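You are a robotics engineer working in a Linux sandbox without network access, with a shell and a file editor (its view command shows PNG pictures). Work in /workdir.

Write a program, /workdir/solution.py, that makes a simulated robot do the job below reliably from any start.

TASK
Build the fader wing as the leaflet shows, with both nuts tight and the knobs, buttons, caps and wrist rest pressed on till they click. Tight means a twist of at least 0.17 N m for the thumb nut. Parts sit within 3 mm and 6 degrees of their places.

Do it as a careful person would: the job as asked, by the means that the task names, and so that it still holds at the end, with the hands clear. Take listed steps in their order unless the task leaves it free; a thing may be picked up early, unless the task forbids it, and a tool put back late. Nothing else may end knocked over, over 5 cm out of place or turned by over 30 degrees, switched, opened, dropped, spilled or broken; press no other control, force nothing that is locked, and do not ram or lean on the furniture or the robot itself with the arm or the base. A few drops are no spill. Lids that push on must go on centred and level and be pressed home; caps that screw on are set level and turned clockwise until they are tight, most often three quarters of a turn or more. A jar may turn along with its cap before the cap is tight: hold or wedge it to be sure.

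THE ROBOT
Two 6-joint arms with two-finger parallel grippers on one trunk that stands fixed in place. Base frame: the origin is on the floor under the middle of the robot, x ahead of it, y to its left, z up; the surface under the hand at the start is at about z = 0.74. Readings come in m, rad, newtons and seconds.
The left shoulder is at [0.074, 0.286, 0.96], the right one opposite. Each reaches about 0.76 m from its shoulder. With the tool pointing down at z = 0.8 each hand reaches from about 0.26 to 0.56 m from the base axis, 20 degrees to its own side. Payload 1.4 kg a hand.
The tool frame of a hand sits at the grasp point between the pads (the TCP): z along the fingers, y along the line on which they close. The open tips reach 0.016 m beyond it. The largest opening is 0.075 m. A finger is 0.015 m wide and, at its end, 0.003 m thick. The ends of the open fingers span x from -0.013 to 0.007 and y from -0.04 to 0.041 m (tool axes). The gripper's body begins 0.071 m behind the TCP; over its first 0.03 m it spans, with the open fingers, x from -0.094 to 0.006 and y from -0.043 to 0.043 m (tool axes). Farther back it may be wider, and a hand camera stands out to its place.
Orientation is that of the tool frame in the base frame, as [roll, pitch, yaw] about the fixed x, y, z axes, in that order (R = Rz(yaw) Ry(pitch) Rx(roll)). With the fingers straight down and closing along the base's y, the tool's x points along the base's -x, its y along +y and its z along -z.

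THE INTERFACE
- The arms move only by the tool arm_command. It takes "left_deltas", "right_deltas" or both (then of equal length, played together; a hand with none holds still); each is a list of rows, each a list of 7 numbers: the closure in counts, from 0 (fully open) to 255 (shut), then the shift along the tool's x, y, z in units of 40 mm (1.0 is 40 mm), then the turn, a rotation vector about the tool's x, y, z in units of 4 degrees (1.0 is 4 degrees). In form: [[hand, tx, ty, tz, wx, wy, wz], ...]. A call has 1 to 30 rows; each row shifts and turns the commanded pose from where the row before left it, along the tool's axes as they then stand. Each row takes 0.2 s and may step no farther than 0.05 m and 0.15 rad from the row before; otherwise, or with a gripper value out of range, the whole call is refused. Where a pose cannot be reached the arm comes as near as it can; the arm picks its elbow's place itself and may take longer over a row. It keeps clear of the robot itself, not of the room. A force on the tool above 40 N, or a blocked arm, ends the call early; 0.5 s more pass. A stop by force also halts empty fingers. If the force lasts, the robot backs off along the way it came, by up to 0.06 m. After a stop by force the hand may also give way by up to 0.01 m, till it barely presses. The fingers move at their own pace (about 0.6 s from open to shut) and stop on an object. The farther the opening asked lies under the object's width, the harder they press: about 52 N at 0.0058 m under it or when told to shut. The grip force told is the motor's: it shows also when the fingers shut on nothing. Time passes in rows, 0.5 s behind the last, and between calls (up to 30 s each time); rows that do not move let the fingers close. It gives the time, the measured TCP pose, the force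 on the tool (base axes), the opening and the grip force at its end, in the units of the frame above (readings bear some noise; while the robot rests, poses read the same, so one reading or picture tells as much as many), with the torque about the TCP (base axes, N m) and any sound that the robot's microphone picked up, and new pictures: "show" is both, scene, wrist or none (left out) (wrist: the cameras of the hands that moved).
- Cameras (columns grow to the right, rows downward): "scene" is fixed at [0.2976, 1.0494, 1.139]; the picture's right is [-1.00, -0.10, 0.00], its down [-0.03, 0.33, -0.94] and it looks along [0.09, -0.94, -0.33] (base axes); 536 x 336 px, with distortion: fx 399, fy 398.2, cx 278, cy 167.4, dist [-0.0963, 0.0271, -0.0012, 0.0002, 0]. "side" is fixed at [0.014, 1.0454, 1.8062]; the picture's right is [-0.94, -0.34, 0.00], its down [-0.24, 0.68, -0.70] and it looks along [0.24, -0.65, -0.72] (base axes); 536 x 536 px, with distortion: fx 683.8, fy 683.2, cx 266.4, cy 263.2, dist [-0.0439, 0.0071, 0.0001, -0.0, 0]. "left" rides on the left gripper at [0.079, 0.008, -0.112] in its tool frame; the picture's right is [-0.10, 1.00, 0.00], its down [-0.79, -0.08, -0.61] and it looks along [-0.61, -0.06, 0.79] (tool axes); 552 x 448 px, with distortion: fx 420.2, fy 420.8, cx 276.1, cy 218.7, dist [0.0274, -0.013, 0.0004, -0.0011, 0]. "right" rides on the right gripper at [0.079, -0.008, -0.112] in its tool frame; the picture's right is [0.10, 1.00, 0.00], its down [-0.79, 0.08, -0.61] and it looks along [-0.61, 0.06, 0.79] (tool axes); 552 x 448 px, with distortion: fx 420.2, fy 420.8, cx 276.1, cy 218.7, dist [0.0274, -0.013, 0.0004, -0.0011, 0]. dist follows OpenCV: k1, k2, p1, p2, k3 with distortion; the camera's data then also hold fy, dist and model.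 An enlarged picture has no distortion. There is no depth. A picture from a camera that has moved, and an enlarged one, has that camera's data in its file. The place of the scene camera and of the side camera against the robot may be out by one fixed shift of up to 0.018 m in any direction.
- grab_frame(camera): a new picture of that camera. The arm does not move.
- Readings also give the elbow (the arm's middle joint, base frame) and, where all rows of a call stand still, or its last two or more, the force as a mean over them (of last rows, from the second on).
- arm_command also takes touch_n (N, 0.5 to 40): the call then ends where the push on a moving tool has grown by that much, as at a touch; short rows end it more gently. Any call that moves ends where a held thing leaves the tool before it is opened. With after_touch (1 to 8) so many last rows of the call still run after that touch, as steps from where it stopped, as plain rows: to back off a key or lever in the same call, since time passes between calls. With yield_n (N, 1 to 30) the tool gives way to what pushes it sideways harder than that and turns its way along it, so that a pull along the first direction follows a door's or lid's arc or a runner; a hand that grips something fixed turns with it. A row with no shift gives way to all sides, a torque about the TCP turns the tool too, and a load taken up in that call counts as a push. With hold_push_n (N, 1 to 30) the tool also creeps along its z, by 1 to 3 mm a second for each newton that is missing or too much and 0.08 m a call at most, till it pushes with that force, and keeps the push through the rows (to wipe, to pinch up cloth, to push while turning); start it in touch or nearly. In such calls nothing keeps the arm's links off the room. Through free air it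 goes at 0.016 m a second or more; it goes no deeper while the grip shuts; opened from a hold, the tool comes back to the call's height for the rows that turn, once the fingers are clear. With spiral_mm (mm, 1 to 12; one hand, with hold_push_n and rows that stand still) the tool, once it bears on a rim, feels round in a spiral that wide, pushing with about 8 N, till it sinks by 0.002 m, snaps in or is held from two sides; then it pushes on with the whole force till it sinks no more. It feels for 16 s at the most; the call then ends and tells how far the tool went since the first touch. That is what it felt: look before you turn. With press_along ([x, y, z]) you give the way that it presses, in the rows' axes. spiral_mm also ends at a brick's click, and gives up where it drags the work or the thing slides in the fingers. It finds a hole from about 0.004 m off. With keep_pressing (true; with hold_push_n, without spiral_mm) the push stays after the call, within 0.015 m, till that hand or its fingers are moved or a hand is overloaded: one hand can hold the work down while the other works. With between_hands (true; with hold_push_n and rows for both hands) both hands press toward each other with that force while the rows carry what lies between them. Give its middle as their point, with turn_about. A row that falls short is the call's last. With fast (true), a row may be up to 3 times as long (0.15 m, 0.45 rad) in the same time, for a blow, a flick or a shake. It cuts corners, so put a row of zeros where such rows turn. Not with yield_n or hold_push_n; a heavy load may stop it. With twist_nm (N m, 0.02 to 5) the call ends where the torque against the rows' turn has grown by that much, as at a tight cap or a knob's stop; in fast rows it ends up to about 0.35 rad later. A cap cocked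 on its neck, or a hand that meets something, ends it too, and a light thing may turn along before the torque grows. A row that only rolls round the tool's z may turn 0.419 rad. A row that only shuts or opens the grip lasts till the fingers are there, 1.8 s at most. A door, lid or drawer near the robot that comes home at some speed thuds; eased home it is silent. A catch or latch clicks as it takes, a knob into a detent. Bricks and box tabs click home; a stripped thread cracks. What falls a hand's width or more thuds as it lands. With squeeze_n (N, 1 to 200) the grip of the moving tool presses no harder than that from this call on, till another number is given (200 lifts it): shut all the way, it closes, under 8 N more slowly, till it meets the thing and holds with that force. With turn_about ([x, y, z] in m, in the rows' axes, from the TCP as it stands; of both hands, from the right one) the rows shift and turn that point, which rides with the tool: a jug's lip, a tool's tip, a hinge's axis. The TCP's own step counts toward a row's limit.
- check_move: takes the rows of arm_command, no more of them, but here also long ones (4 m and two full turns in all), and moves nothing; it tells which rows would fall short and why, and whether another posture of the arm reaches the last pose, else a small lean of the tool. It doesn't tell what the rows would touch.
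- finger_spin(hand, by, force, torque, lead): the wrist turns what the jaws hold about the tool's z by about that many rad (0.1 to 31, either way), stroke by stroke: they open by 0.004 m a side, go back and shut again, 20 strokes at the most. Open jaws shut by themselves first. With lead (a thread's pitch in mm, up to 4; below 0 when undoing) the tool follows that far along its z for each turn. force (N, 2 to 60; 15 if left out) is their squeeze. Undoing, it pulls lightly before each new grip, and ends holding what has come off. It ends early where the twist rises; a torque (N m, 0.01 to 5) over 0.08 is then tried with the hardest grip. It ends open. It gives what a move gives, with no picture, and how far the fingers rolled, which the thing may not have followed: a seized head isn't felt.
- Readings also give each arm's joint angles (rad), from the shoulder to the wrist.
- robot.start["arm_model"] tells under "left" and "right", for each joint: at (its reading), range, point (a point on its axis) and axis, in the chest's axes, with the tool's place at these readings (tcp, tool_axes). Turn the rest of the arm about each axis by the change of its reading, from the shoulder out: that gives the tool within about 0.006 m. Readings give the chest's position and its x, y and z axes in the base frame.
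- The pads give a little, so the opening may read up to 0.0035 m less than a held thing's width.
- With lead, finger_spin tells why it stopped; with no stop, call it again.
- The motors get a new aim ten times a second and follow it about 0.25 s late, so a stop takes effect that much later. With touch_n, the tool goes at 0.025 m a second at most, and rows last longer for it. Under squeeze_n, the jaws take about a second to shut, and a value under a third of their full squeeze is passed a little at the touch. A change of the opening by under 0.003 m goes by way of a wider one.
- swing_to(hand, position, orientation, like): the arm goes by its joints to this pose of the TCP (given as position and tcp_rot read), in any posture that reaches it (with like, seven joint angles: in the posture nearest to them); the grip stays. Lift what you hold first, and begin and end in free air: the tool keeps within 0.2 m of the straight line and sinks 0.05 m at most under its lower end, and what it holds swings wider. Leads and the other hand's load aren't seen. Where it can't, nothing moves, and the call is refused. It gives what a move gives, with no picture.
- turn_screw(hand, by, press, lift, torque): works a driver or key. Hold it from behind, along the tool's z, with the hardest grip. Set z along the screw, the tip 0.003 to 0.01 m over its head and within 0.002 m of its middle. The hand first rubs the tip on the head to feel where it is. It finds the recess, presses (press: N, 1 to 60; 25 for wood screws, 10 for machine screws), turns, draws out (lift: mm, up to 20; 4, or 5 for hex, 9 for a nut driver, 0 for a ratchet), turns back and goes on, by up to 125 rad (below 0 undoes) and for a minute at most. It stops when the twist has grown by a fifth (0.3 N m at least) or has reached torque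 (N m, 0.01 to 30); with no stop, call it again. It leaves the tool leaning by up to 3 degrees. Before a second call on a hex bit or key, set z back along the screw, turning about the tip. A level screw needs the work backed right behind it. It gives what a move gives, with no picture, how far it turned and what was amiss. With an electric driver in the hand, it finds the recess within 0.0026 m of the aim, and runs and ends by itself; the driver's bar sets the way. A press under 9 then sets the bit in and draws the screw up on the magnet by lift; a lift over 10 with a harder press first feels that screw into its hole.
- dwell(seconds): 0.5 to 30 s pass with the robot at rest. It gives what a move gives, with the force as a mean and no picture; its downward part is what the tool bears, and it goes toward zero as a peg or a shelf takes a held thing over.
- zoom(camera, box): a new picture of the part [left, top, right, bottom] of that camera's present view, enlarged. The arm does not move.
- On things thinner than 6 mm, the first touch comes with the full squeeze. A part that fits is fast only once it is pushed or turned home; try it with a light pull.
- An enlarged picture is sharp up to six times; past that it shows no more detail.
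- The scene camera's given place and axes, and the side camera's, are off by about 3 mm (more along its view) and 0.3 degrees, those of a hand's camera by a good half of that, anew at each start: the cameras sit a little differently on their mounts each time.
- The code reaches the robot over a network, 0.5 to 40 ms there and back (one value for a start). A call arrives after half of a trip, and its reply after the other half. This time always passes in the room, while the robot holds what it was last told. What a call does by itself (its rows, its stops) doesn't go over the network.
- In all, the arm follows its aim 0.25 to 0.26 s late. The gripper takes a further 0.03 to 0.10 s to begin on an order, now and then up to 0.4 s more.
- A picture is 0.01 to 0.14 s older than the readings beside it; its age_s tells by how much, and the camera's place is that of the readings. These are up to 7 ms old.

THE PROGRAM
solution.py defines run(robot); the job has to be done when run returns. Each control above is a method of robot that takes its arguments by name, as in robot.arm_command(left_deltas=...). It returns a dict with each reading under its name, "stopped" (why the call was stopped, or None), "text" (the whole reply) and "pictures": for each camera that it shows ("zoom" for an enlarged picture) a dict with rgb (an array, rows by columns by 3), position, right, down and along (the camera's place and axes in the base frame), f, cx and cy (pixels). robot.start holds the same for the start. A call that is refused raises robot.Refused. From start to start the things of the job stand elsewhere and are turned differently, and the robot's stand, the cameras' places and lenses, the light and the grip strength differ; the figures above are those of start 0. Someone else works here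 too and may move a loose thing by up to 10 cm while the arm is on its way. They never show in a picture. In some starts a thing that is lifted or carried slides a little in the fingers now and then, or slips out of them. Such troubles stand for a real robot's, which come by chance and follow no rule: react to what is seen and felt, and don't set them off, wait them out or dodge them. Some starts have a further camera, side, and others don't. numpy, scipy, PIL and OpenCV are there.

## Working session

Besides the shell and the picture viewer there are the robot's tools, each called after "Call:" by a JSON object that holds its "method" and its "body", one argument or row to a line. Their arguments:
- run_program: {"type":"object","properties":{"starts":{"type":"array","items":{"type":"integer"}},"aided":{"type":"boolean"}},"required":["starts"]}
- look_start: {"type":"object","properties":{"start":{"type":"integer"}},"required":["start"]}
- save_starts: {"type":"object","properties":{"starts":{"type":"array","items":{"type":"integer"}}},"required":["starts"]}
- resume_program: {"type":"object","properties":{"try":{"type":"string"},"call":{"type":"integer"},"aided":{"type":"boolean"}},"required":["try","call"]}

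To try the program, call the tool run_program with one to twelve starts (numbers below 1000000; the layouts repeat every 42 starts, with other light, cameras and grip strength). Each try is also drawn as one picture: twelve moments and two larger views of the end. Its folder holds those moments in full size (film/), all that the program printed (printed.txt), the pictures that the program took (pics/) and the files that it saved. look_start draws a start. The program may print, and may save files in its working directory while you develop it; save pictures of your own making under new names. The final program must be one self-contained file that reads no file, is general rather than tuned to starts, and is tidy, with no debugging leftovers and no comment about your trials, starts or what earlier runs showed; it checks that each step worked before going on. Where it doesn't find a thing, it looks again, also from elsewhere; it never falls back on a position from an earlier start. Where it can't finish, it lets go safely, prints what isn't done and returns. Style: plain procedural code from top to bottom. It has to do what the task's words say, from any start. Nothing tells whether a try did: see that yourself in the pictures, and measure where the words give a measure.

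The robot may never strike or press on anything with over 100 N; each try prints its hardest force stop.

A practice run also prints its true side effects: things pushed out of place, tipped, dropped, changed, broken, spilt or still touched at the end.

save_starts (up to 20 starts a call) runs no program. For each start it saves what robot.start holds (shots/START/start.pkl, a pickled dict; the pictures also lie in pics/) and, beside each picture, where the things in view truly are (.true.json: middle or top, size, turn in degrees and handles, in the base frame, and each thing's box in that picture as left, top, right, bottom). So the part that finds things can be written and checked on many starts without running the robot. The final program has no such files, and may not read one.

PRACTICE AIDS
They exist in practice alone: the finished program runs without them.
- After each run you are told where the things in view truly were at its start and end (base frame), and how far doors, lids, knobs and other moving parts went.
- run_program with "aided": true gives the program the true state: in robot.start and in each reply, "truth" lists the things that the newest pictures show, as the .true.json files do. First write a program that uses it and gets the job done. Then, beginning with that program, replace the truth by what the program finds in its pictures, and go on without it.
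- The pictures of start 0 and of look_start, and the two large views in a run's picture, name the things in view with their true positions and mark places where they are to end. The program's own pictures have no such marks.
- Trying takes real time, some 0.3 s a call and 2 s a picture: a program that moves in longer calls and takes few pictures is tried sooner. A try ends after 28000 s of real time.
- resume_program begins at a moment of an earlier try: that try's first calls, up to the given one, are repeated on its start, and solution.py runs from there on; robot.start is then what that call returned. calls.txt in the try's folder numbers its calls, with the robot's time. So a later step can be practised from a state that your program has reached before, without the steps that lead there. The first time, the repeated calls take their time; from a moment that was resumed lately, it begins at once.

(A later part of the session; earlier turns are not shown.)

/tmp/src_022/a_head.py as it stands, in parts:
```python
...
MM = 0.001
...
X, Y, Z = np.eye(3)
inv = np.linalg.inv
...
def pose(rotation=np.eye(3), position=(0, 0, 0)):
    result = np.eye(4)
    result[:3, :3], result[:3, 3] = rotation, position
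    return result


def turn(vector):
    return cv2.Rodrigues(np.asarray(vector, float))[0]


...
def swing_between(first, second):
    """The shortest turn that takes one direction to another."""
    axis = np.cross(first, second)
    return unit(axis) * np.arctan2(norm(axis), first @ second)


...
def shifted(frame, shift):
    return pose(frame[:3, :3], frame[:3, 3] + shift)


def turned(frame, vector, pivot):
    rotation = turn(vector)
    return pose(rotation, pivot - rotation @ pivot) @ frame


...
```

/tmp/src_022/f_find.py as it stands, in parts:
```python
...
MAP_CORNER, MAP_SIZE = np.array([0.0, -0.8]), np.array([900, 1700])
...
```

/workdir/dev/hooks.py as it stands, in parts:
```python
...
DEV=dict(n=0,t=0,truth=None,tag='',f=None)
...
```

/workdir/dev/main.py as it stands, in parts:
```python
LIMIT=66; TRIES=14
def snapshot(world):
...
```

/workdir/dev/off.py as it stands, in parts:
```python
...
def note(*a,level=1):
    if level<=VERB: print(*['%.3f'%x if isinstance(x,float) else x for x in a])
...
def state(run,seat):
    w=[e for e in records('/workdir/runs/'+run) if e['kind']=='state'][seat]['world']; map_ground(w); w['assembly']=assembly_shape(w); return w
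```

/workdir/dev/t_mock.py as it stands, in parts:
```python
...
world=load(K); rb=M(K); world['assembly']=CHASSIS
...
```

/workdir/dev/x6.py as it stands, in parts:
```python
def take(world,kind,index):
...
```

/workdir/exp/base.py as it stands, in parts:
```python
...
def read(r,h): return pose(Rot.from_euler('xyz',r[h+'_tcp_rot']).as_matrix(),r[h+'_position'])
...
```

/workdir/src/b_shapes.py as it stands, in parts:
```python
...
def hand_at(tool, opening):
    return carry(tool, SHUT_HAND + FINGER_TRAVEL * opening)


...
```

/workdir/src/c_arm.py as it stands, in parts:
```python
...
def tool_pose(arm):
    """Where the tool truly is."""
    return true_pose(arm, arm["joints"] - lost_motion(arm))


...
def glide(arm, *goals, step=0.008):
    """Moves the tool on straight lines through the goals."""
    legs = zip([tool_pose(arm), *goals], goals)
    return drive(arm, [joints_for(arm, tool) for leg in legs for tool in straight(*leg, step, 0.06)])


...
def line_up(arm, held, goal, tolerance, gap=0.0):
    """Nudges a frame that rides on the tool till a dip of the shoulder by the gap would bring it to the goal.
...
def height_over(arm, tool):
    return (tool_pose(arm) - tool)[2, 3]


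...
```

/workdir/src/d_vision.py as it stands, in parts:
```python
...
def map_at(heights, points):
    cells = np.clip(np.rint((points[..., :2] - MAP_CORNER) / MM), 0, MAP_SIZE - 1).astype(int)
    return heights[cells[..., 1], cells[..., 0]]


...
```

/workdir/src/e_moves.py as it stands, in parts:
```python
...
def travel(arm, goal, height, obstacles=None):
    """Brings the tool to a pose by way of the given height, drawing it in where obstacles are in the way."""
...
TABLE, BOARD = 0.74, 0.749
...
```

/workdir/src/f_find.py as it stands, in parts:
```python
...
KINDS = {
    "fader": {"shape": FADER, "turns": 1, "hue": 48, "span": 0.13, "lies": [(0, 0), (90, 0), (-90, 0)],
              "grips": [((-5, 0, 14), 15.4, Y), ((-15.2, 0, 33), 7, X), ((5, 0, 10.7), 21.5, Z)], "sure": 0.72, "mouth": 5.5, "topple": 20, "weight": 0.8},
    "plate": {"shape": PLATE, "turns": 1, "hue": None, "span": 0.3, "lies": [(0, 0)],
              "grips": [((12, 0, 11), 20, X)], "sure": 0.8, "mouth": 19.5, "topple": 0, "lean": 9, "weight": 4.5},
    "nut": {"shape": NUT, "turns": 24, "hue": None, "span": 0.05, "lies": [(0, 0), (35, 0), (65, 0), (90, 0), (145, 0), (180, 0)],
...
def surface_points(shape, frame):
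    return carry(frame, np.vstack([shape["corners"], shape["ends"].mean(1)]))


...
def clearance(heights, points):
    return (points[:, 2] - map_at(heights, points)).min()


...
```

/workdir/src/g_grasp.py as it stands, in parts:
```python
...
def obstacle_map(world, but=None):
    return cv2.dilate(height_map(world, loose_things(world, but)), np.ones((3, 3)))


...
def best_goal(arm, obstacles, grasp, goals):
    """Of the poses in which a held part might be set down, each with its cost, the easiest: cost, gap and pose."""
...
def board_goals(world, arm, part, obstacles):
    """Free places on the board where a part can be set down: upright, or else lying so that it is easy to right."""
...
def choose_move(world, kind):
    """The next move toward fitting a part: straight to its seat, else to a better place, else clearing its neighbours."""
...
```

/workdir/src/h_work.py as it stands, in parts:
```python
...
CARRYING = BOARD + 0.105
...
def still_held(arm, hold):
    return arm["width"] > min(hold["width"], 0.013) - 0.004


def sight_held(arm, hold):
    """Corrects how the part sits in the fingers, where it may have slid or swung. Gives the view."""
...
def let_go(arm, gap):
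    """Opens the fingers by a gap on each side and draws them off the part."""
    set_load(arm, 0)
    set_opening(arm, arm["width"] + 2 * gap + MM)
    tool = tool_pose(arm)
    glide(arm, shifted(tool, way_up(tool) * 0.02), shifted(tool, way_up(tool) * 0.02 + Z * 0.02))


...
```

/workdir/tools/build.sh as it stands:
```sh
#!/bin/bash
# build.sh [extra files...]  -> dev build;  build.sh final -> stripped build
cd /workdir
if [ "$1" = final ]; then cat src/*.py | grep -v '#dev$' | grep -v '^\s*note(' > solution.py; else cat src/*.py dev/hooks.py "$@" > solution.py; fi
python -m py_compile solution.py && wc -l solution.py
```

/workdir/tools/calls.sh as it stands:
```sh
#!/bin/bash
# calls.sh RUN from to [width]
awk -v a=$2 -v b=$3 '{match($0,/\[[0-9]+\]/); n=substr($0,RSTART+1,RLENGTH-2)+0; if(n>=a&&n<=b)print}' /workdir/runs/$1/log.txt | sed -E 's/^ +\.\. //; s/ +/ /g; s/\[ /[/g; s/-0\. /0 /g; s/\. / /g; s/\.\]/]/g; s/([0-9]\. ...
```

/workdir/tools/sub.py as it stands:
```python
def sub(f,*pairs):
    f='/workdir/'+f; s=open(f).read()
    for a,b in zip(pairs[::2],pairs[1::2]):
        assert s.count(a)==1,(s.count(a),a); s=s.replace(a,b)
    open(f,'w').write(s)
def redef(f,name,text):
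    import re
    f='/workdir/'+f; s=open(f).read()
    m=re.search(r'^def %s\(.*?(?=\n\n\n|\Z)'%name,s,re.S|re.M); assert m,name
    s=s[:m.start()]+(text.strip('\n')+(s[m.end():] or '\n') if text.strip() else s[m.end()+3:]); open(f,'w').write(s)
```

View /workdir/view/a.png

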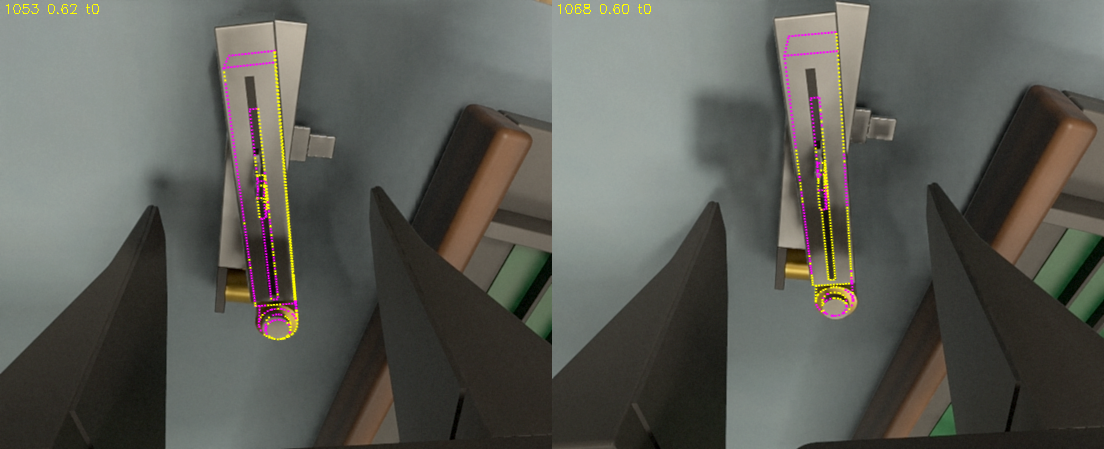

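```bash
cd /workdir && tools/calls.sh 023_start12 1040 1045 150 | grep "line_up"; tools/calls.sh 023_start12 915 1030 130 | grep -v "renewed\|line_up\|nudge\|board\|sag\|held" | head -32; cat > /tmp/t3.py <<'E'
import re,glob
for d in sorted(glob.glob('/workdir/runs/023_start*')):
    L=open(d+'/log.txt').read().split('\n'); out=[]; on=False; last=None
    for l in L:
        if '] aside' in l: on=True; last=None
        elif on and 'line_up' in l: last=re.findall(r'line_up \[([^\]]*)\]',l)[0].split()[2]
        elif on and ('MOVE' in l or 'survey' in l or 'SEAT' in l): on=False; out.append(last)
    print(d[-8:],' '.join(str(o) for o in out))
E
python3 /tmp/t3.py
```

```text
[1040] line_up [1.1 6.9 -15.1 -7.4] [14.4 16.8]
[1041] line_up [0.7 7.6 -15.5 -7.9] [13.9 18.2]
[1042] line_up [0.2 7.9 -15.4 -5.5] [14.6 15.9]
[1043] line_up [0.6 7.6 -15.4 -6.9] [14.4 16.3]
[915] survey left [634 497.5 749 ] 53
[920] survey right [582.2 -423.7 749 ] 21
[924] locate fader 0.79 [-16.6 -14.7 -1 1776.8 -2425.9 -125.6] tilt 97
[929] locate fader 0.78 [0.4 2.8 -2.9 97.7 -137.3 50.1] tilt 88
[933] grip 0.99 opening 25.00 width 10.90 7.00
[935] aside 4.33 [306 -57.3 761.1] tilt 89
[946] locate fader 0.78 [-1.5 1.5 -0.3 -0.1 0 16.7] tilt 90
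[951] grip 1.23 opening 25.00 width 10.90 7.00
[953] aside 4.47 [309 -57.2 758 ] tilt 91
[960] FAILED fader
[960] ==== SEAT 3 fader t 1644.30 cpu 158.97 wall 1668.04 MB 180
[964] locate fader 0.77 [-2.1 0.4 -0.4 -0.1 0 9.7] tilt 90
[968] grip 1.00 opening 25.00 width 10.90 7.00
[970] aside 4.34 [309.7 -57.1 757.6] tilt 91
[981] locate fader 0.79 [-2.1 0.4 -0.4 -0.1 -0.1 13.5] tilt 90
[985] grip 0.99 opening 25.00 width 10.90 7.00
[987] aside 4.35 [309.2 -57.1 758 ] tilt 91
[998] locate fader 0.73 [-1.5 -0.8 -0.3 -0.1 -0.1 5.2] tilt 90
[999] locate fader 0.81 [-1.6 -0.8 -0.2 -0.1 -0.1 5.6] tilt 90
[1003] grip 0.72 opening 25.00 width 10.90 7.00
[1005] not lifted 0.00 26.87
[1011] locate fader 0.80 [0.4 0.3 -0.3 0 -0.1 -1.3] tilt 89
[1015] grip 0.82 opening 39.50 width 21.10 21.50
[1017] aside 4.49 [344.7 -59.4 757.5] tilt 90
[1029] locate fader 0.80 [2 4.7 0.4 0 -0.2 0.4] tilt 90
_start11 -1.6 -2.5 -0.1 -2. -0.4 -1.3 -5.9 -1.5 -0.3 -2.9 -2.7 -0.4 0.1 -1.1 -1.1 -0.3 -1.9
_start12 -2.8 None None -0.6 0.5 0.5 0.6 -0.8 -15.4 -0.7 -0.7 -1. -0.7 -31.7 -0.3 None
_start16 -1. -0.8 -2.1 -0.7 -0.2 -0.8 -0.5 0.3 -0.5
_start17 -1.9 -0.8 None -0.7 -0.1 -0.8 -0.4 -1.8 -2.7 -0.8 -3.6 -1.4 -0.6 -0.3 -4.3
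_start18 -0.6 -0.1 -0.7 0.2 -0.4 -1.2 -1.6 0.5 -0.8 -1.4 -1. -0.7 -1. -3.9
_start19 -2.2 -3.7 -1.5 None -0.7 -2.6 -0.4 -0.2 -2.4 -2.2 -1.2 -2.7
3_start2 -2.4 -0.8 -0.4 -0.5 None 0.2 -1.4 0.1 -0.1 -0.6 -0.1 -0.7 -0.7 -0.8
3_start5 -0.2 -0.3 0.3 -0.5 -0.6 -0.6 -0.5 0.8 -0.5
3_start6 -2.1 -2.7 -0.8 -0.2 -1.1 -1.6 -1.3 -1.7 0.1
3_start8 -1. -1.3 -0.7 -1.4 -0.7 0.1 -0.8 -0.2 0.7 -0.6 -0.9
```

```bash
cd /workdir && n=$(grep -n "line_up \[[^]]* -31.7 " runs/023_start12/log.txt | head -1 | sed 's/.*\[\([0-9]*\)\] line_up.*/\1/'); tools/calls.sh 023_start12 $((n-22)) $((n+10)) 150 | grep -v "renewed\|nudge\|board\|sag" | head -30
```

```text
[1500] chassis 0.88 [-0.9 -1.3 0.1 0.5 1.1 -3.8]
[1500] inspect 1.00 [0.2 0.2 -1 -3.9 -0.4 -0.8]
[1500] off [0 0 0] True
[1500] ==== SEAT 9 button t 2790.00 cpu 209.16 wall 3362.67 MB 180
[1507] locate button 0.99 [3 -2.5 -0.6 0 0.1 -9.2] tilt 0
[1509] line_up [3 -1.6 -1.5 -3.4] [0.1 -5.3]
[1510] line_up [-1.2 -0.3 1.4 -6.6] [2.8 -2.3]
[1511] line_up [2 0.9 -0.7 -5 ] [11.3 -3 ]
[1512] line_up [-0.2 -0.2 -0.4 0.6] [4.2 5.9]
[1513] grip 0.46 opening 34.00 width 15.20 16.00
[1515] held 0.98 [0.7 -0.2 0.3 4.1 -1.6 -0.2] width 15.20
[1515] aside 0.38 [244.1 0.2 749 ] tilt 0
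[1518] held 0.99 [0 0 0 0.8 0 0.9] width 15.20
[1519] line_up [14.9 -14.5 -30 -36.2] [-136.5 -6.9]
[1520] line_up [17 -16 -31.7 -41 ] [-150.2 -12.6]
[1521] line_up [18 -16.4 -31.7 -41.8] [-148.8 -14.5]
[1522] line_up [17.1 -15.8 -31.7 -39.5] [-148.7 -14 ]
[1524] MOVE button left seat_goals 1.01 [244.1 0.2 749.1] z [-0.2 0.3 -0.9]
```

```bash
cd /workdir && cat > /tmp/e2.py <<'E'
exec(open('/workdir/tools/sub.py').read())
redef('src/h_work.py','set_aside','''
def place_aside(world, move, hold, obstacles):
    """Chooses a free place on the board for the held part, or else the one it came from. Gives a gap and a pose."""
    arm, grasp = move["arm"], {"tool": inv(hold["pose"]), "width": move["arm"]["width"]}
    goals = board_goals(world, arm, {"kind": hold["kind"], "pose": tool_pose(arm) @ hold["pose"]}, obstacles)
    strained = [(goal, extra + 1, steepest + 4) for goal, extra, steepest in goals]
    cost, gap, goal = min(best_goal(arm, obstacles, grasp, goals), best_goal(arm, obstacles - 0.002, grasp, strained),
                          key=lambda choice: choice[0])
    if cost > 4:
        arm["shunned"].append(move["tool"])
    if cost == np.inf:
        gap, goal = 0.002, move["tool"] @ hold["pose"]
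        goal = shifted(goal, -Z * min(clearance(world["ground"], surface_points(KINDS[hold["kind"]]["shape"], goal)), 0))
    note("aside", float(cost), goal[:3, 3] * 1000, "tilt", int(np.degrees(np.arccos(np.clip(goal[2, 2], -1, 1)))))
    return gap, goal


def set_aside(world, move, hold):
    """Sets the held part down where it is easier to take. Where it meets something on the way down, it goes elsewhere."""
    arm, shape, obstacles, gap = move["arm"], KINDS[hold["kind"]]["shape"], obstacle_map(world), 0.002
    DEV["tag"] = "held " + hold["kind"]  #dev
    for _ in range(3):
        if not still_held(arm, hold):
            break
        sight_held(arm, hold)
        gap, goal = place_aside(world, move, hold, obstacles)
        travel(arm, shifted(goal @ inv(hold["pose"]), Z * 0.02), CARRYING, obstacles)
        if not still_held(arm, hold):
            break
        sight_held(arm, hold)
        tool = goal @ inv(hold["pose"])
        tool = shifted(tool, Z * max(0, MM - clearance(obstacles, hand_at(tool, arm["width"] + 2 * gap))))
        glide(arm, tool, step=0.004)
        line_up(arm, pose(), tool, (5 * MM, 0.8 * MM, 0.2))
        if height_over(arm, tool) < 0.007:
            break
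        note("place taken")
        cv2.circle(obstacles, ((goal[:2, 3] - MAP_CORNER) / MM).astype(int), 45, BOARD + 0.02, -1)
    if still_held(arm, hold):
        axis = np.abs(goal[2, :3]).argmax()
        goal = turned(goal, swing_between(goal[:3, axis] * np.sign(goal[2, axis]), Z), goal[:3, 3])
        goal = shifted(goal, -Z * clearance(world["ground"], surface_points(shape, goal)))
        world["parts"].append({"kind": hold["kind"], "pose": goal, "score": 1.5})
    let_go(arm, gap)
''')
E
python3 /tmp/e2.py; tools/build.sh dev/main.py; cat dev/t_mock.py | head -60; (time python3 dev/t_mock.py 0) 2>&1 | tail -8
```

```text
1919 solution.py
import sys; K=int(sys.argv[1]); sys.argv=sys.argv[:1]
exec(open('/workdir/dev/t_plan.py').read())
src=open('/workdir/tools/dry.py').read().split('os.makedirs')[0]; exec(src)
class M(R):
    def arm_command(s,**k):
        r=R.arm_command(s,**k); r['stopped']=None; r['text']=''
        for h in('left','right'):
            if h+'_deltas' in k: r[h+'_gripper_width']=max(.075*(1-k[h+'_deltas'][-1][0]/255),.014)
        return r
    def finger_spin(s,**k): return {**s.r,'stopped':'x','text':'spin'}
world=load(K); rb=M(K); world['assembly']=CHASSIS
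for s in('left','right'): world[s]['robot']=rb
FRICTION=FRICTION*0+1e-5
_set_load=set_load
def set_load(arm,n): _set_load(arm,0); arm['friction']=FRICTION; arm['droop']*=0
_track,_slide,_refit=track,slide,refit
def track(view,shape,guess,*a,**k): _track(view,shape,guess,*a,**k); return guess,.9
def slide(view,shape,guesses,reach): _slide(view,shape,guesses[:3],reach); return [guesses[len(guesses)//2]]
def refit(world,view,kind,guess,reach): _refit(world,view,kind,guess,reach); return guess,.9
_nudge=nudge
def nudge(arm,change): send(arm,[arm['aim']+change])
def survey(*a): pass
VERB=1; DEV['tries']=6
for kind,place in SEATS:
    print('====',kind)
    if not parts_of(world,kind) or not fit_next_part(world):
        print('FAILED'); world['fitted'].append((kind,pose(position=np.array(place)*MM)))
print(rb.calls,rb.rows,rb.pics)
  pressed 6 [-3.4  1.3 -7.5  4.1 18.1  0.1] 
chassis again 0.900 [ 0. -0.  0.  0.  0.  0.]
FAILED
395 3888 105

real	0m35.689s
user	0m34.755s
sys	0m0.387s
```

```bash
cd /workdir && cat > dev/t_chain.py <<'E'
# chains of planned moves from random lying poses
exec(open('/workdir/dev/off.py').read())
rng=np.random.default_rng(int(sys.argv[1])); W={}
for kind,seat,lies in(('fader',1,[(90,0),(-90,0)]),('nut',5,[(180,0),(62,0)]),('button',8,[(90,0),(180,0)]),('red knob',11,[(90,0),(180,0)]),('cap',16,[(90,0),(0,90),(180,0)]),('wrist rest',19,[(0,90),(180,0)]))[int(sys.argv[2])::2]:
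  for lie in lies:
    out=[]
    for run in('023_start19','023_start2','023_start6'):
      for rep in range(2):
        if (run,seat) not in W: W[run,seat]=state(run,seat)
        w=dict(W[run,seat]); w['misses']=[]; w['parts']=[p for p in w['parts'] if p['kind']!=kind]; sh=KINDS[kind]['shape']; ob=cv2.dilate(obstacle_map(w),np.ones((9,9))); lo=cv2.erode(obstacle_map(w),np.ones((3,3)))
        while True:
            f=pose(turn(Z*rng.uniform(0,6.3))@turn(np.radians([*lie,0])),[rng.uniform(.25,.62),rng.uniform(-.35,.35),.8]); P=surface_points(sh,f)
            if map_at(ob,P).max()<BOARD+.001 and np.ptp(map_at(lo,P))<.001 and P[:,0].min()>w['bench'][0,3]-.19: break
        f=shifted(f,-Z*clearance(w['ground'],P)); part=dict(kind=kind,pose=f,score=1); w['parts'].append(part); s=''
        for i in range(7):
            m=choose_move(w,kind)
            if m['cost']==np.inf: s+='X(%d,%d)'%tuple(part['pose'][:2,3]*1000); break
            if m['make_goals'] is seat_goals: s+='S'; break
            g=m['goal']; ax=np.abs(g[2,:3]).argmax(); g=turned(g,swing_between(g[:3,ax]*np.sign(g[2,ax]),Z),g[:3,3]); 
            m['part']['pose']=shifted(g,-Z*clearance(w['ground'],surface_points(KINDS[m['part']['kind']]['shape'],g))); s+=m['arm']['side'][0]+'%.0f'%m['cost']+('' if m['part'] is part else '*')
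        out.append(s)
    print(kind,lie,' '.join(out),flush=True)
E
(timeout 560 python3 dev/t_chain.py 1 0 > /tmp/o1 2>&1 & timeout 560 python3 dev/t_chain.py 2 1 > /tmp/o2 2>&1; wait); cat /tmp/o1 /tmp/o2
```

```text
fader (90, 0) r5S r5S l5S r5S l4S r8l5S
fader (-90, 0) r5S r5S r5S r4S r8r5S r5S
button (90, 0) r2S r2S r3S r2S r5l2S r2S
button (180, 0) r3l2S l4l2S l3l2S r4l4l3l3S r2l2S r6r2l2S
cap (90, 0) r3S r5S l3S r3S l6S l3S
cap (0, 90) r3S l5l1S r2S r2S r2S l5r2S
cap (180, 0) r3r3S r3r3S r3r2S r3r3S r4r3S r4r3S
nut (180, 0) r4r3r2S l4r2S r2r2S l6l3l2S r4l3r2S l5l3r2S
nut (62, 0) r1S r1S l4S r1S l1S r3S
red knob (90, 0) r2S r2S r4r2S r2S r5S r2S
red knob (180, 0) r2l2S l7l2l3S r4r2S r2r2S r4r2S r2r2S
wrist rest (0, 90) r3S r3S r3S r6S l3S l4S
wrist rest (180, 0) r5l3S r5r3S r4l3S r4l3S r5l3S l6l3S
```

```bash
cd /workdir && sed -i 's/LIMIT=66/LIMIT=70/' dev/main.py && tools/build.sh dev/main.py && rm -f STOP
```

```text
1919 solution.py
```

Call:
{"method": "run_program", "body": {
  "starts": [0,1,3,7,9,13,15,44,50,58,59,60]
}}

```text
start 0: the program ran to its end; ended at 2471 s after 1345 calls; force stops 1, the hardest at 40 N; side effects: none; picture: runs/025_start0/film.png
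truly, at the start (base frame, m): fader wing chassis middle [0.39, 0.18, 0.775], turned -90.0 degrees; face plate middle [0.425, 0.45, 0.758], turned -90.0 degrees; motor fader middle [0.475, 0.005, 0.768], turned -88.0 degrees; motor fader middle [0.465, -0.279, 0.759], turned 71.0 degrees; motor fader middle [0.579, -0.201, 0.759], turned -175.0 degrees; motor fader middle [0.474, -0.147, 0.768], turned 93.0 degrees; wrist rest middle [0.238, 0.448, 0.759], turned 88.0 degrees; fader cap middle [0.203, -0.089, 0.747], turned 30.0 degrees; mute button middle [0.377, -0.288, 0.746], turned 91.0 degrees; green knob middle [0.542, 0.066, 0.758], turned 139.0 degrees; fader cap middle [0.486, -0.195, 0.756], turned -175.0 degrees; mute button middle [0.204, 0.151, 0.746], turned 92.0 degrees; red knob middle [0.199, -0.188, 0.749], turned 101.0 degrees; fader cap middle [0.375, -0.105, 0.756], turned -82.0 degrees; mute button middle [0.535, -0.057, 0.755], turned 6.0 degrees; blue knob middle [0.204, 0.043, 0.749], turned 126.0 degrees
truly, at the end (base frame, m): fader wing chassis middle [0.39, 0.18, 0.775], turned -90.0 degrees; face plate middle [0.404, 0.18, 0.791], turned -90.0 degrees; motor fader middle [0.359, 0.234, 0.778], turned -90.0 degrees; motor fader middle [0.359, 0.198, 0.778], turned -90.0 degrees; motor fader middle [0.36, 0.126, 0.778], turned -90.0 degrees; motor fader middle [0.36, 0.162, 0.778], turned -90.0 degrees; wrist rest middle [0.279, 0.18, 0.78], turned -90.0 degrees; fader cap middle [0.344, 0.162, 0.794], turned -90.0 degrees; mute button middle [0.453, 0.162, 0.792], turned 180.0 degrees; green knob middle [0.489, 0.162, 0.795], turned 147.0 degrees; fader cap middle [0.344, 0.126, 0.794], turned -91.0 degrees; mute button middle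 [0.453, 0.198, 0.792], turned 0.0 degrees; red knob middle [0.489, 0.234, 0.795], turned 144.0 degrees; fader cap middle [0.343, 0.198, 0.794], turned -90.0 degrees; mute button middle [0.453, 0.126, 0.792], turned 0.0 degrees; blue knob middle [0.489, 0.126, 0.795], turned 37.0 degrees

start 1: the program ran to its end; ended at 3094 s after 1701 calls; force stops 2, the hardest at 40 N; side effects: none; picture: runs/025_start1/film.png
truly, at the start (base frame, m): fader wing chassis middle [0.44, 0.18, 0.775], turned -90.0 degrees; face plate middle [0.474, 0.45, 0.758], turned -90.0 degrees; motor fader middle [0.525, 0.005, 0.768], turned -88.0 degrees; motor fader middle [0.525, -0.05, 0.768], turned -93.0 degrees; motor fader middle [0.525, -0.105, 0.768], turned -89.0 degrees; motor fader middle [0.59, -0.217, 0.768], turned 151.0 degrees; wrist rest middle [0.312, 0.431, 0.759], turned 95.0 degrees; fader cap middle [0.262, -0.122, 0.746], turned -59.0 degrees; mute button middle [0.61, -0.136, 0.75], turned 89.0 degrees; green knob middle [0.523, -0.286, 0.749], turned 104.0 degrees; fader cap middle [0.455, -0.155, 0.756], turned -164.0 degrees; mute button middle [0.4, -0.245, 0.746], turned -121.0 degrees; red knob middle [0.519, -0.207, 0.758], turned -109.0 degrees; fader cap middle [0.377, -0.153, 0.756], turned 86.0 degrees; mute button middle [0.262, -0.173, 0.746], turned -10.0 degrees; blue knob middle [0.614, -0.09, 0.749], turned 18.0 degrees
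truly, at the end (base frame, m): fader wing chassis middle [0.44, 0.18, 0.775], turned -90.0 degrees; face plate middle [0.455, 0.18, 0.791], turned -90.0 degrees; motor fader middle [0.41, 0.235, 0.778], turned -90.0 degrees; motor fader middle [0.41, 0.198, 0.778], turned -90.0 degrees; motor fader middle [0.41, 0.162, 0.778], turned -90.0 degrees; motor fader middle [0.41, 0.126, 0.778], turned -90.0 degrees; wrist rest middle [0.329, 0.18, 0.78], turned -90.0 degrees; fader cap middle [0.394, 0.126, 0.794], turned -90.0 degrees; mute button middle [0.503, 0.126, 0.792], turned -90.0 degrees; green knob middle [0.539, 0.162, 0.795], turned 159.0 degrees; fader cap middle [0.394, 0.162, 0.794], turned -91.0 degrees; mute button middle [0.503, 0.162, 0.792], turned 0.0 degrees; red knob middle [0.539, 0.234, 0.795], turned -26.0 degrees; fader cap middle [0.394, 0.235, 0.794], turned 90.0 degrees; mute button middle [0.503, 0.198, 0.792], turned 90.0 degrees; blue knob middle [0.539, 0.126, 0.795], turned 82.0 degrees

start 3: the program ran to its end; ended at 3167 s after 1825 calls; force stops 1, the hardest at 40 N; side effects: none; picture: runs/025_start3/film.png
truly, at the start (base frame, m): fader wing chassis middle [0.44, 0.23, 0.775], turned -90.0 degrees; face plate middle [0.475, 0.5, 0.758], turned -90.0 degrees; motor fader middle [0.525, 0.055, 0.768], turned -88.0 degrees; motor fader middle [0.525, 0.0, 0.768], turned -93.0 degrees; motor fader middle [0.555, -0.126, 0.768], turned -93.0 degrees; motor fader middle [0.527, -0.234, 0.759], turned 111.0 degrees; wrist rest middle [0.281, 0.405, 0.759], turned 95.0 degrees; fader cap middle [0.251, -0.125, 0.747], turned -150.0 degrees; mute button middle [0.269, 0.217, 0.75], turned 11.0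 degrees; green knob middle [0.262, 0.166, 0.749], turned -57.0 degrees; fader cap middle [0.262, 0.015, 0.746], turned 132.0 degrees; mute button middle [0.246, 0.078, 0.746], turned -10.0 degrees; red knob middle [0.271, -0.077, 0.749], turned -72.0 degrees; fader cap middle [0.253, -0.017, 0.747], turned 164.0 degrees; mute button middle [0.36, -0.124, 0.755], turned 94.0 degrees; blue knob middle [0.456, -0.11, 0.758], turned -20.0 degrees
truly, at the end (base frame, m): fader wing chassis middle [0.44, 0.23, 0.775], turned -90.0 degrees; face plate middle [0.455, 0.23, 0.791], turned -90.0 degrees; motor fader middle [0.41, 0.284, 0.778], turned -90.0 degrees; motor fader middle [0.41, 0.248, 0.778], turned -90.0 degrees; motor fader middle [0.41, 0.212, 0.778], turned -90.0 degrees; motor fader middle [0.41, 0.176, 0.778], turned -90.0 degrees; wrist rest middle [0.329, 0.23, 0.78], turned -90.0 degrees; fader cap middle [0.394, 0.248, 0.794], turned -90.0 degrees; mute button middle [0.503, 0.176, 0.792], turned 0.0 degrees; green knob middle [0.539, 0.212, 0.795], turned -174.0 degrees; fader cap middle [0.394, 0.176, 0.794], turned -90.0 degrees; mute button middle [0.503, 0.284, 0.792], turned 0.0 degrees; red knob middle [0.539, 0.284, 0.795], turned 179.0 degrees; fader cap middle [0.394, 0.284, 0.794], turned -90.0 degrees; mute button middle [0.503, 0.248, 0.792], turned 179.0 degrees; blue knob middle [0.539, 0.176, 0.795], turned 15.0 degrees

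start 7: the program ran to its end; ended at 3206 s after 1807 calls; force stops 3, the hardest at 40 N; side effects: none; picture: runs/025_start7/film.png
truly, at the start (base frame, m): fader wing chassis middle [0.44, 0.28, 0.775], turned -90.0 degrees; face plate middle [0.474, 0.55, 0.758], turned -90.0 degrees; motor fader middle [0.525, 0.105, 0.768], turned -88.0 degrees; motor fader middle [0.525, 0.05, 0.768], turned -93.0 degrees; motor fader middle [0.525, -0.005, 0.768], turned -89.0 degrees; motor fader middle [0.323, -0.207, 0.759], turned -52.0 degrees; wrist rest middle [0.321, 0.55, 0.759], turned -90.0 degrees; fader cap middle [0.251, 0.083, 0.747], turned -103.0 degrees; mute button middle [0.245, 0.304, 0.746], turned 171.0 degrees; green knob middle [0.523, -0.188, 0.749], turned 16.0 degrees; fader cap middle [0.434, -0.146, 0.747], turned -107.0 degrees; mute button middle [0.481, -0.186, 0.746], turned 129.0 degrees; red knob middle [0.267, 0.24, 0.749], turned -139.0 degrees; fader cap middle [0.623, 0.051, 0.746], turned 113.0 degrees; mute button middle [0.272, 0.155, 0.752], turned 37.0 degrees; blue knob middle [0.441, -0.096, 0.758], turned 93.0 degrees
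truly, at the end (base frame, m): fader wing chassis middle [0.44, 0.28, 0.775], turned -90.0 degrees; face plate middle [0.455, 0.28, 0.791], turned -90.0 degrees; motor fader middle [0.41, 0.334, 0.778], turned -90.0 degrees; motor fader middle [0.41, 0.298, 0.778], turned -90.0 degrees; motor fader middle [0.41, 0.262, 0.778], turned -90.0 degrees; motor fader middle [0.41, 0.226, 0.778], turned -90.0 degrees; wrist rest middle [0.329, 0.28, 0.78], turned 90.0 degrees; fader cap middle [0.394, 0.334, 0.794], turned -90.0 degrees; mute button middle [0.503, 0.334, 0.792], turned 180.0 degrees; green knob middle [0.539, 0.262, 0.795], turned 89.0 degrees; fader cap middle [0.394, 0.262, 0.794], turned 89.0 degrees; mute button middle [0.503, 0.298, 0.792], turned 0.0 degrees; red knob middle [0.539, 0.334, 0.795], turned 114.0 degrees; fader cap middle [0.394, 0.226, 0.794], turned 90.0 degrees; mute button middle [0.503, 0.262, 0.792], turned 0.0 degrees; blue knob middle [0.539, 0.226, 0.795], turned 122.0 degrees

start 9: the program ran to its end; ended at 4197 s after 2291 calls; force stops 1, the hardest at 40 N; side effects: none; picture: runs/025_start9/film.png
truly, at the start (base frame, m): fader wing chassis middle [0.44, 0.23, 0.775], turned -90.0 degrees; face plate middle [0.474, 0.5, 0.758], turned -90.0 degrees; motor fader middle [0.525, 0.055, 0.768], turned -88.0 degrees; motor fader middle [0.525, 0.0, 0.768], turned -93.0 degrees; motor fader middle [0.525, -0.055, 0.768], turned -89.0 degrees; motor fader middle [0.525, -0.11, 0.768], turned -92.0 degrees; wrist rest middle [0.321, 0.5, 0.759], turned -90.0 degrees; fader cap middle [0.64, 0.005, 0.747], turned 20.0 degrees; mute button middle [0.249, -0.171, 0.746], turned 122.0 degrees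; green knob middle [0.248, 0.145, 0.749], turned 43.0 degrees; fader cap middle [0.596, 0.154, 0.756], turned -174.0 degrees; mute button middle [0.428, -0.093, 0.755], turned -95.0 degrees; red knob middle [0.487, -0.23, 0.749], turned -167.0 degrees; fader cap middle [0.289, -0.236, 0.747], turned -42.0 degrees; mute button middle [0.331, -0.144, 0.755], turned -8.0 degrees; blue knob middle [0.267, -0.066, 0.749], turned -19.0 degrees
truly, at the end (base frame, m): fader wing chassis middle [0.44, 0.231, 0.775], turned -90.0 degrees; face plate middle [0.454, 0.231, 0.791], turned -90.0 degrees; motor fader middle [0.41, 0.285, 0.778], turned -90.0 degrees; motor fader middle [0.409, 0.248, 0.778], turned -90.0 degrees; motor fader middle [0.41, 0.213, 0.778], turned -90.0 degrees; motor fader middle [0.41, 0.176, 0.778], turned -90.0 degrees; wrist rest middle [0.321, 0.5, 0.759], turned -90.0 degrees; fader cap middle [0.64, 0.005, 0.747], turned 20.0 degrees; mute button middle [0.503, 0.285, 0.792], turned -1.0 degrees; green knob middle [0.248, 0.145, 0.749], turned 43.0 degrees; fader cap middle [0.596, 0.154, 0.756], turned -174.0 degrees; mute button middle [0.503, 0.249, 0.792], turned -90.0 degrees; red knob middle [0.487, -0.23, 0.749], turned -167.0 degrees; fader cap middle [0.289, -0.236, 0.747], turned -42.0 degrees; mute button middle [0.503, 0.287, 0.805], turned 0.0 degrees; blue knob middle [0.267, -0.066, 0.749], turned -19.0 degrees

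start 13: the program ran to its end; ended at 4437 s after 2598 calls; force stops 6, the hardest at 40 N; side effects: none; picture: runs/025_start13/film.png
truly, at the start (base frame, m): fader wing chassis middle [0.44, 0.28, 0.775], turned -90.0 degrees; face plate middle [0.474, 0.55, 0.758], turned -90.0 degrees; motor fader middle [0.525, 0.105, 0.768], turned -88.0 degrees; motor fader middle [0.525, 0.05, 0.768], turned -93.0 degrees; motor fader middle [0.479, -0.102, 0.768], turned -83.0 degrees; motor fader middle [0.554, -0.059, 0.768], turned -83.0 degrees; wrist rest middle [0.321, 0.55, 0.759], turned -90.0 degrees; fader cap middle [0.675, 0.02, 0.747], turned 77.0 degrees; mute button middle [0.479, -0.163, 0.746], turned -163.0 degrees; green knob middle [0.261, 0.14, 0.749], turned 110.0 degrees; fader cap middle [0.25, -0.08, 0.747], turned 51.0 degrees; mute button middle [0.26, -0.027, 0.746], turned 174.0 degrees; red knob middle [0.405, -0.195, 0.749], turned -149.0 degrees; fader cap middle [0.365, -0.201, 0.747], turned -113.0 degrees; mute button middle [0.263, 0.056, 0.746], turned -133.0 degrees; blue knob middle [0.271, 0.272, 0.749], turned -113.0 degrees
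truly, at the end (base frame, m): fader wing chassis middle [0.44, 0.28, 0.775], turned -90.0 degrees; face plate middle [0.454, 0.279, 0.791], turned -90.0 degrees; motor fader middle [0.409, 0.334, 0.778], turned -90.0 degrees; motor fader middle [0.409, 0.298, 0.778], turned -90.0 degrees; motor fader middle [0.41, 0.262, 0.778], turned -90.0 degrees; motor fader middle [0.357, 0.101, 0.768], turned -90.0 degrees; wrist rest middle [0.321, 0.55, 0.759], turned -90.0 degrees; fader cap middle [0.394, 0.225, 0.792], turned -90.0 degrees; mute button middle [0.503, 0.262, 0.792], turned 180.0 degrees; green knob middle [0.539, 0.262, 0.795], turned -11.0 degrees; fader cap middle [0.393, 0.334, 0.794], turned 90.0 degrees; mute button middle [0.503, 0.298, 0.792], turned 90.0 degrees; red knob middle [0.539, 0.334, 0.795], turned 172.0 degrees; fader cap middle [0.394, 0.262, 0.794], turned 90.0 degrees; mute button middle [0.503, 0.226, 0.792], turned 180.0 degrees; blue knob middle [0.539, 0.226, 0.795], turned -143.0 degrees
failed fader
failed cap

start 15: the program ran to its end; ended at 2878 s after 1586 calls; force stops 0; side effects: none; picture: runs/025_start15/film.png
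truly, at the start (base frame, m): fader wing chassis middle [0.39, 0.23, 0.775], turned -90.0 degrees; face plate middle [0.425, 0.5, 0.758], turned -90.0 degrees; motor fader middle [0.475, 0.055, 0.768], turned -88.0 degrees; motor fader middle [0.475, 0.0, 0.768], turned -93.0 degrees; motor fader middle [0.478, -0.219, 0.763], turned -177.0 degrees; motor fader middle [0.475, -0.11, 0.768], turned -92.0 degrees; wrist rest middle [0.271, 0.5, 0.759], turned -90.0 degrees; fader cap middle [0.204, 0.049, 0.747], turned -125.0 degrees; mute button middle [0.345, -0.139, 0.755], turned 168.0 degrees; green knob middle [0.273, -0.235, 0.749], turned 121.0 degrees; fader cap middle [0.201, 0.003, 0.747], turned -24.0 degrees; mute button middle [0.389, -0.243, 0.746], turned -15.0 degrees; red knob middle [0.386, -0.209, 0.749], turned -174.0 degrees; fader cap middle [0.43, -0.158, 0.756], turned 155.0 degrees; mute button middle [0.219, -0.214, 0.746], turned -58.0 degrees; blue knob middle [0.236, 0.185, 0.758], turned 149.0 degrees
truly, at the end (base frame, m): fader wing chassis middle [0.39, 0.23, 0.775], turned -90.0 degrees; face plate middle [0.404, 0.229, 0.791], turned -90.0 degrees; motor fader middle [0.359, 0.284, 0.778], turned -90.0 degrees; motor fader middle [0.359, 0.248, 0.778], turned -90.0 degrees; motor fader middle [0.36, 0.176, 0.778], turned -90.0 degrees; motor fader middle [0.36, 0.212, 0.778], turned -90.0 degrees; wrist rest middle [0.279, 0.23, 0.78], turned 90.0 degrees; fader cap middle [0.344, 0.212, 0.794], turned -90.0 degrees; mute button middle [0.453, 0.284, 0.792], turned -91.0 degrees; green knob middle [0.489, 0.212, 0.795], turned 173.0 degrees; fader cap middle [0.344, 0.176, 0.794], turned 90.0 degrees; mute button middle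 [0.453, 0.212, 0.792], turned 90.0 degrees; red knob middle [0.489, 0.284, 0.795], turned -83.0 degrees; fader cap middle [0.343, 0.248, 0.794], turned 90.0 degrees; mute button middle [0.453, 0.248, 0.792], turned 180.0 degrees; fader cap middle [0.343, 0.284, 0.794], turned -90.0 degrees

start 44: the program ran to its end; ended at 3426 s after 1901 calls; force stops 1, the hardest at 40 N; side effects: none; picture: runs/025_start44/film.png
truly, at the start (base frame, m): fader wing chassis middle [0.39, 0.18, 0.775], turned -90.0 degrees; face plate middle [0.424, 0.45, 0.758], turned -90.0 degrees; motor fader middle [0.475, 0.005, 0.768], turned -88.0 degrees; motor fader middle [0.579, -0.121, 0.748], turned 175.0 degrees; motor fader middle [0.475, -0.105, 0.768], turned -89.0 degrees; motor fader middle [0.26, -0.268, 0.763], turned -13.0 degrees; wrist rest middle [0.271, 0.45, 0.759], turned -90.0 degrees; fader cap middle [0.201, -0.067, 0.747], turned -60.0 degrees; mute button middle [0.214, -0.154, 0.746], turned 139.0 degrees; green knob middle [0.199, 0.156, 0.749], turned -146.0 degrees; fader cap middle [0.392, -0.267, 0.747], turned 75.0 degrees; mute button middle [0.2, 0.034, 0.746], turned -74.0 degrees; red knob middle [0.466, -0.149, 0.758], turned 105.0 degrees; fader cap middle [0.472, -0.272, 0.747], turned -123.0 degrees; mute button middle [0.272, -0.182, 0.755], turned -177.0 degrees; blue knob middle [0.206, -0.115, 0.749], turned 149.0 degrees
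truly, at the end (base frame, m): fader wing chassis middle [0.39, 0.18, 0.775], turned -90.0 degrees; face plate middle [0.404, 0.18, 0.791], turned -90.0 degrees; motor fader middle [0.36, 0.234, 0.778], turned -90.0 degrees; motor fader middle [0.36, 0.126, 0.778], turned -90.0 degrees; motor fader middle [0.36, 0.198, 0.778], turned -90.0 degrees; motor fader middle [0.359, 0.161, 0.778], turned -90.0 degrees; wrist rest middle [0.279, 0.18, 0.78], turned 90.0 degrees; fader cap middle [0.344, 0.234, 0.794], turned -90.0 degrees; mute button middle [0.452, 0.162, 0.792], turned 179.0 degrees; green knob middle [0.489, 0.162, 0.795], turned 92.0 degrees; fader cap middle [0.344, 0.198, 0.794], turned -91.0 degrees; mute button middle [0.2, 0.034, 0.746], turned -74.0 degrees; red knob middle [0.489, 0.234, 0.795], turned 110.0 degrees; fader cap middle [0.343, 0.161, 0.794], turned 89.0 degrees; mute button middle [0.453, 0.234, 0.792], turned -91.0 degrees; blue knob middle [0.489, 0.126, 0.795], turned 21.0 degrees
failed button

start 50: the program ran to its end; ended at 2456 s after 1325 calls; force stops 1, the hardest at 40 N; side effects: none; picture: runs/025_start50/film.png
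truly, at the start (base frame, m): fader wing chassis middle [0.39, 0.18, 0.775], turned -90.0 degrees; face plate middle [0.424, 0.45, 0.758], turned -90.0 degrees; motor fader middle [0.413, -0.294, 0.759], turned 146.0 degrees; motor fader middle [0.475, -0.05, 0.768], turned -93.0 degrees; motor fader middle [0.475, -0.105, 0.768], turned -89.0 degrees; motor fader middle [0.475, -0.16, 0.768], turned -92.0 degrees; wrist rest middle [0.248, 0.531, 0.759], turned 96.0 degrees; fader cap middle [0.375, 0.005, 0.756], turned -95.0 degrees; mute button middle [0.541, 0.123, 0.755], turned -132.0 degrees; green knob middle [0.232, 0.296, 0.758], turned 133.0 degrees; fader cap middle [0.264, -0.207, 0.756], turned 167.0 degrees; mute button middle [0.219, -0.196, 0.748], turned 116.0 degrees; red knob middle [0.487, -0.201, 0.758], turned -32.0 degrees; fader cap middle [0.3, -0.246, 0.747], turned -153.0 degrees; mute button middle [0.201, 0.11, 0.746], turned 55.0 degrees; blue knob middle [0.231, -0.264, 0.749], turned -69.0 degrees
truly, at the end (base frame, m): fader wing chassis middle [0.39, 0.18, 0.775], turned -90.0 degrees; face plate middle [0.405, 0.18, 0.791], turned -90.0 degrees; motor fader middle [0.359, 0.126, 0.778], turned -90.0 degrees; motor fader middle [0.36, 0.234, 0.778], turned -90.0 degrees; motor fader middle [0.36, 0.162, 0.778], turned -90.0 degrees; motor fader middle [0.36, 0.198, 0.778], turned -90.0 degrees; wrist rest middle [0.279, 0.18, 0.78], turned -90.0 degrees; fader cap middle [0.344, 0.234, 0.794], turned -91.0 degrees; mute button middle [0.453, 0.162, 0.792], turned -90.0 degrees; green knob middle [0.489, 0.162, 0.795], turned -44.0 degrees; fader cap middle [0.344, 0.198, 0.794], turned -90.0 degrees; mute button middle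 [0.453, 0.126, 0.792], turned -1.0 degrees; red knob middle [0.489, 0.234, 0.795], turned 148.0 degrees; fader cap middle [0.344, 0.162, 0.794], turned 90.0 degrees; mute button middle [0.453, 0.234, 0.792], turned -1.0 degrees; blue knob middle [0.489, 0.126, 0.795], turned -90.0 degrees

start 58: the program ran to its end; ended at 3416 s after 1952 calls; force stops 0; side effects: none; picture: runs/025_start58/film.png
truly, at the start (base frame, m): fader wing chassis middle [0.44, 0.13, 0.775], turned -90.0 degrees; face plate middle [0.474, 0.4, 0.758], turned -90.0 degrees; motor fader middle [0.525, -0.045, 0.768], turned -88.0 degrees; motor fader middle [0.525, -0.1, 0.768], turned -93.0 degrees; motor fader middle [0.637, -0.152, 0.759], turned -9.0 degrees; motor fader middle [0.555, -0.294, 0.765], turned 16.0 degrees; wrist rest middle [0.321, 0.4, 0.759], turned -90.0 degrees; fader cap middle [0.466, -0.233, 0.756], turned 41.0 degrees; mute button middle [0.254, -0.08, 0.746], turned -172.0 degrees; green knob middle [0.29, 0.226, 0.758], turned -115.0 degrees; fader cap middle [0.425, -0.1, 0.756], turned -86.0 degrees; mute button middle [0.273, -0.337, 0.746], turned 77.0 degrees; red knob middle [0.29, 0.123, 0.758], turned 20.0 degrees; fader cap middle [0.263, -0.224, 0.747], turned 87.0 degrees; mute button middle [0.269, 0.056, 0.75], turned 11.0 degrees; blue knob middle [0.374, -0.334, 0.749], turned -65.0 degrees
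truly, at the end (base frame, m): fader wing chassis middle [0.439, 0.13, 0.775], turned -90.0 degrees; face plate middle [0.453, 0.13, 0.791], turned -90.0 degrees; motor fader middle [0.409, 0.112, 0.778], turned -90.0 degrees; motor fader middle [0.409, 0.184, 0.778], turned -90.0 degrees; motor fader middle [0.637, -0.152, 0.759], turned -9.0 degrees; motor fader middle [0.409, 0.076, 0.778], turned -90.0 degrees; wrist rest middle [0.32, 0.4, 0.759], turned -90.0 degrees; fader cap middle [0.466, -0.233, 0.756], turned 41.0 degrees; mute button middle [0.254, -0.08, 0.746], turned -172.0 degrees; green knob middle [0.289, 0.226, 0.758], turned -115.0 degrees; fader cap middle [0.425, -0.1, 0.756], turned -86.0 degrees; mute button middle [0.273, -0.337, 0.746], turned 77.0 degrees; red knob middle [0.289, 0.123, 0.758], turned 20.0 degrees; fader cap middle [0.263, -0.224, 0.747], turned 87.0 degrees; mute button middle [0.268, 0.056, 0.75], turned 10.0 degrees; blue knob middle [0.374, -0.334, 0.749], turned -65.0 degrees
failed fader

start 59: the program ran to its end; ended at 2988 s after 1626 calls; force stops 2, the hardest at 40 N; side effects: none; picture: runs/025_start59/film.png
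truly, at the start (base frame, m): fader wing chassis middle [0.39, 0.23, 0.775], turned -90.0 degrees; face plate middle [0.425, 0.5, 0.758], turned -90.0 degrees; motor fader middle [0.475, 0.055, 0.768], turned -88.0 degrees; motor fader middle [0.475, 0.0, 0.768], turned -93.0 degrees; motor fader middle [0.475, -0.055, 0.768], turned -89.0 degrees; motor fader middle [0.432, -0.231, 0.759], turned -16.0 degrees; wrist rest middle [0.221, 0.506, 0.757], turned -99.0 degrees; fader cap middle [0.223, 0.046, 0.753], turned -72.0 degrees; mute button middle [0.212, -0.003, 0.746], turned 91.0 degrees; green knob middle [0.216, -0.043, 0.749], turned -29.0 degrees; fader cap middle [0.434, -0.132, 0.756], turned 133.0 degrees; mute button middle [0.544, 0.204, 0.755], turned 124.0 degrees; red knob middle [0.202, 0.24, 0.749], turned -154.0 degrees; fader cap middle [0.279, -0.225, 0.747], turned -121.0 degrees; mute button middle [0.605, -0.078, 0.746], turned 135.0 degrees; blue knob middle [0.295, -0.159, 0.758], turned 119.0 degrees
truly, at the end (base frame, m): fader wing chassis middle [0.39, 0.23, 0.775], turned -90.0 degrees; face plate middle [0.405, 0.23, 0.791], turned -90.0 degrees; motor fader middle [0.36, 0.284, 0.778], turned -90.0 degrees; motor fader middle [0.36, 0.248, 0.778], turned -90.0 degrees; motor fader middle [0.36, 0.212, 0.778], turned -90.0 degrees; motor fader middle [0.36, 0.176, 0.778], turned -90.0 degrees; wrist rest middle [0.279, 0.23, 0.78], turned 90.0 degrees; fader cap middle [0.344, 0.176, 0.794], turned -90.0 degrees; mute button middle [0.453, 0.248, 0.792], turned 0.0 degrees; green knob middle [0.489, 0.212, 0.795], turned -120.0 degrees; fader cap middle [0.344, 0.284, 0.794], turned 90.0 degrees; mute button middle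 [0.453, 0.284, 0.792], turned 180.0 degrees; red knob middle [0.202, 0.24, 0.749], turned -154.0 degrees; fader cap middle [0.344, 0.212, 0.794], turned -90.0 degrees; mute button middle [0.453, 0.176, 0.792], turned 180.0 degrees; blue knob middle [0.489, 0.176, 0.795], turned 170.0 degrees
failed red knob

start 60: the program ran to its end; ended at 2595 s after 1420 calls; force stops 3, the hardest at 40 N; side effects: none; picture: runs/025_start60/film.png
truly, at the start (base frame, m): fader wing chassis middle [0.39, 0.18, 0.775], turned -90.0 degrees; face plate middle [0.424, 0.45, 0.758], turned -90.0 degrees; motor fader middle [0.198, 0.019, 0.748], turned -160.0 degrees; motor fader middle [0.478, -0.265, 0.764], turned 22.0 degrees; motor fader middle [0.475, -0.105, 0.768], turned -89.0 degrees; motor fader middle [0.475, -0.16, 0.768], turned -92.0 degrees; wrist rest middle [0.208, 0.477, 0.75], turned -87.0 degrees; fader cap middle [0.236, 0.164, 0.756], turned 81.0 degrees; mute button middle [0.542, 0.228, 0.755], turned 106.0 degrees; green knob middle [0.53, -0.057, 0.758], turned 1.0 degrees; fader cap middle [0.334, -0.299, 0.747], turned 3.0 degrees; mute button middle [0.54, 0.002, 0.755], turned 56.0 degrees; red knob middle [0.209, -0.183, 0.748], turned -87.0 degrees; fader cap middle [0.2, -0.137, 0.747], turned 87.0 degrees; mute button middle [0.205, -0.09, 0.746], turned -151.0 degrees; blue knob middle [0.378, -0.238, 0.749], turned -74.0 degrees
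truly, at the end (base frame, m): fader wing chassis middle [0.39, 0.18, 0.775], turned -90.0 degrees; face plate middle [0.404, 0.18, 0.791], turned -90.0 degrees; motor fader middle [0.359, 0.126, 0.778], turned -90.0 degrees; motor fader middle [0.359, 0.162, 0.778], turned -90.0 degrees; motor fader middle [0.359, 0.198, 0.778], turned -90.0 degrees; motor fader middle [0.36, 0.234, 0.778], turned -90.0 degrees; wrist rest middle [0.279, 0.18, 0.78], turned 90.0 degrees; fader cap middle [0.344, 0.234, 0.794], turned 89.0 degrees; mute button middle [0.453, 0.162, 0.792], turned 180.0 degrees; green knob middle [0.489, 0.162, 0.795], turned -3.0 degrees; fader cap middle [0.343, 0.126, 0.794], turned -91.0 degrees; mute button middle [0.453, 0.198, 0.792], turned 90.0 degrees; red knob middle [0.489, 0.234, 0.795], turned 65.0 degrees; fader cap middle [0.343, 0.198, 0.794], turned 90.0 degrees; mute button middle [0.453, 0.234, 0.792], turned 90.0 degrees; blue knob middle [0.489, 0.126, 0.795], turned -151.0 degrees
```

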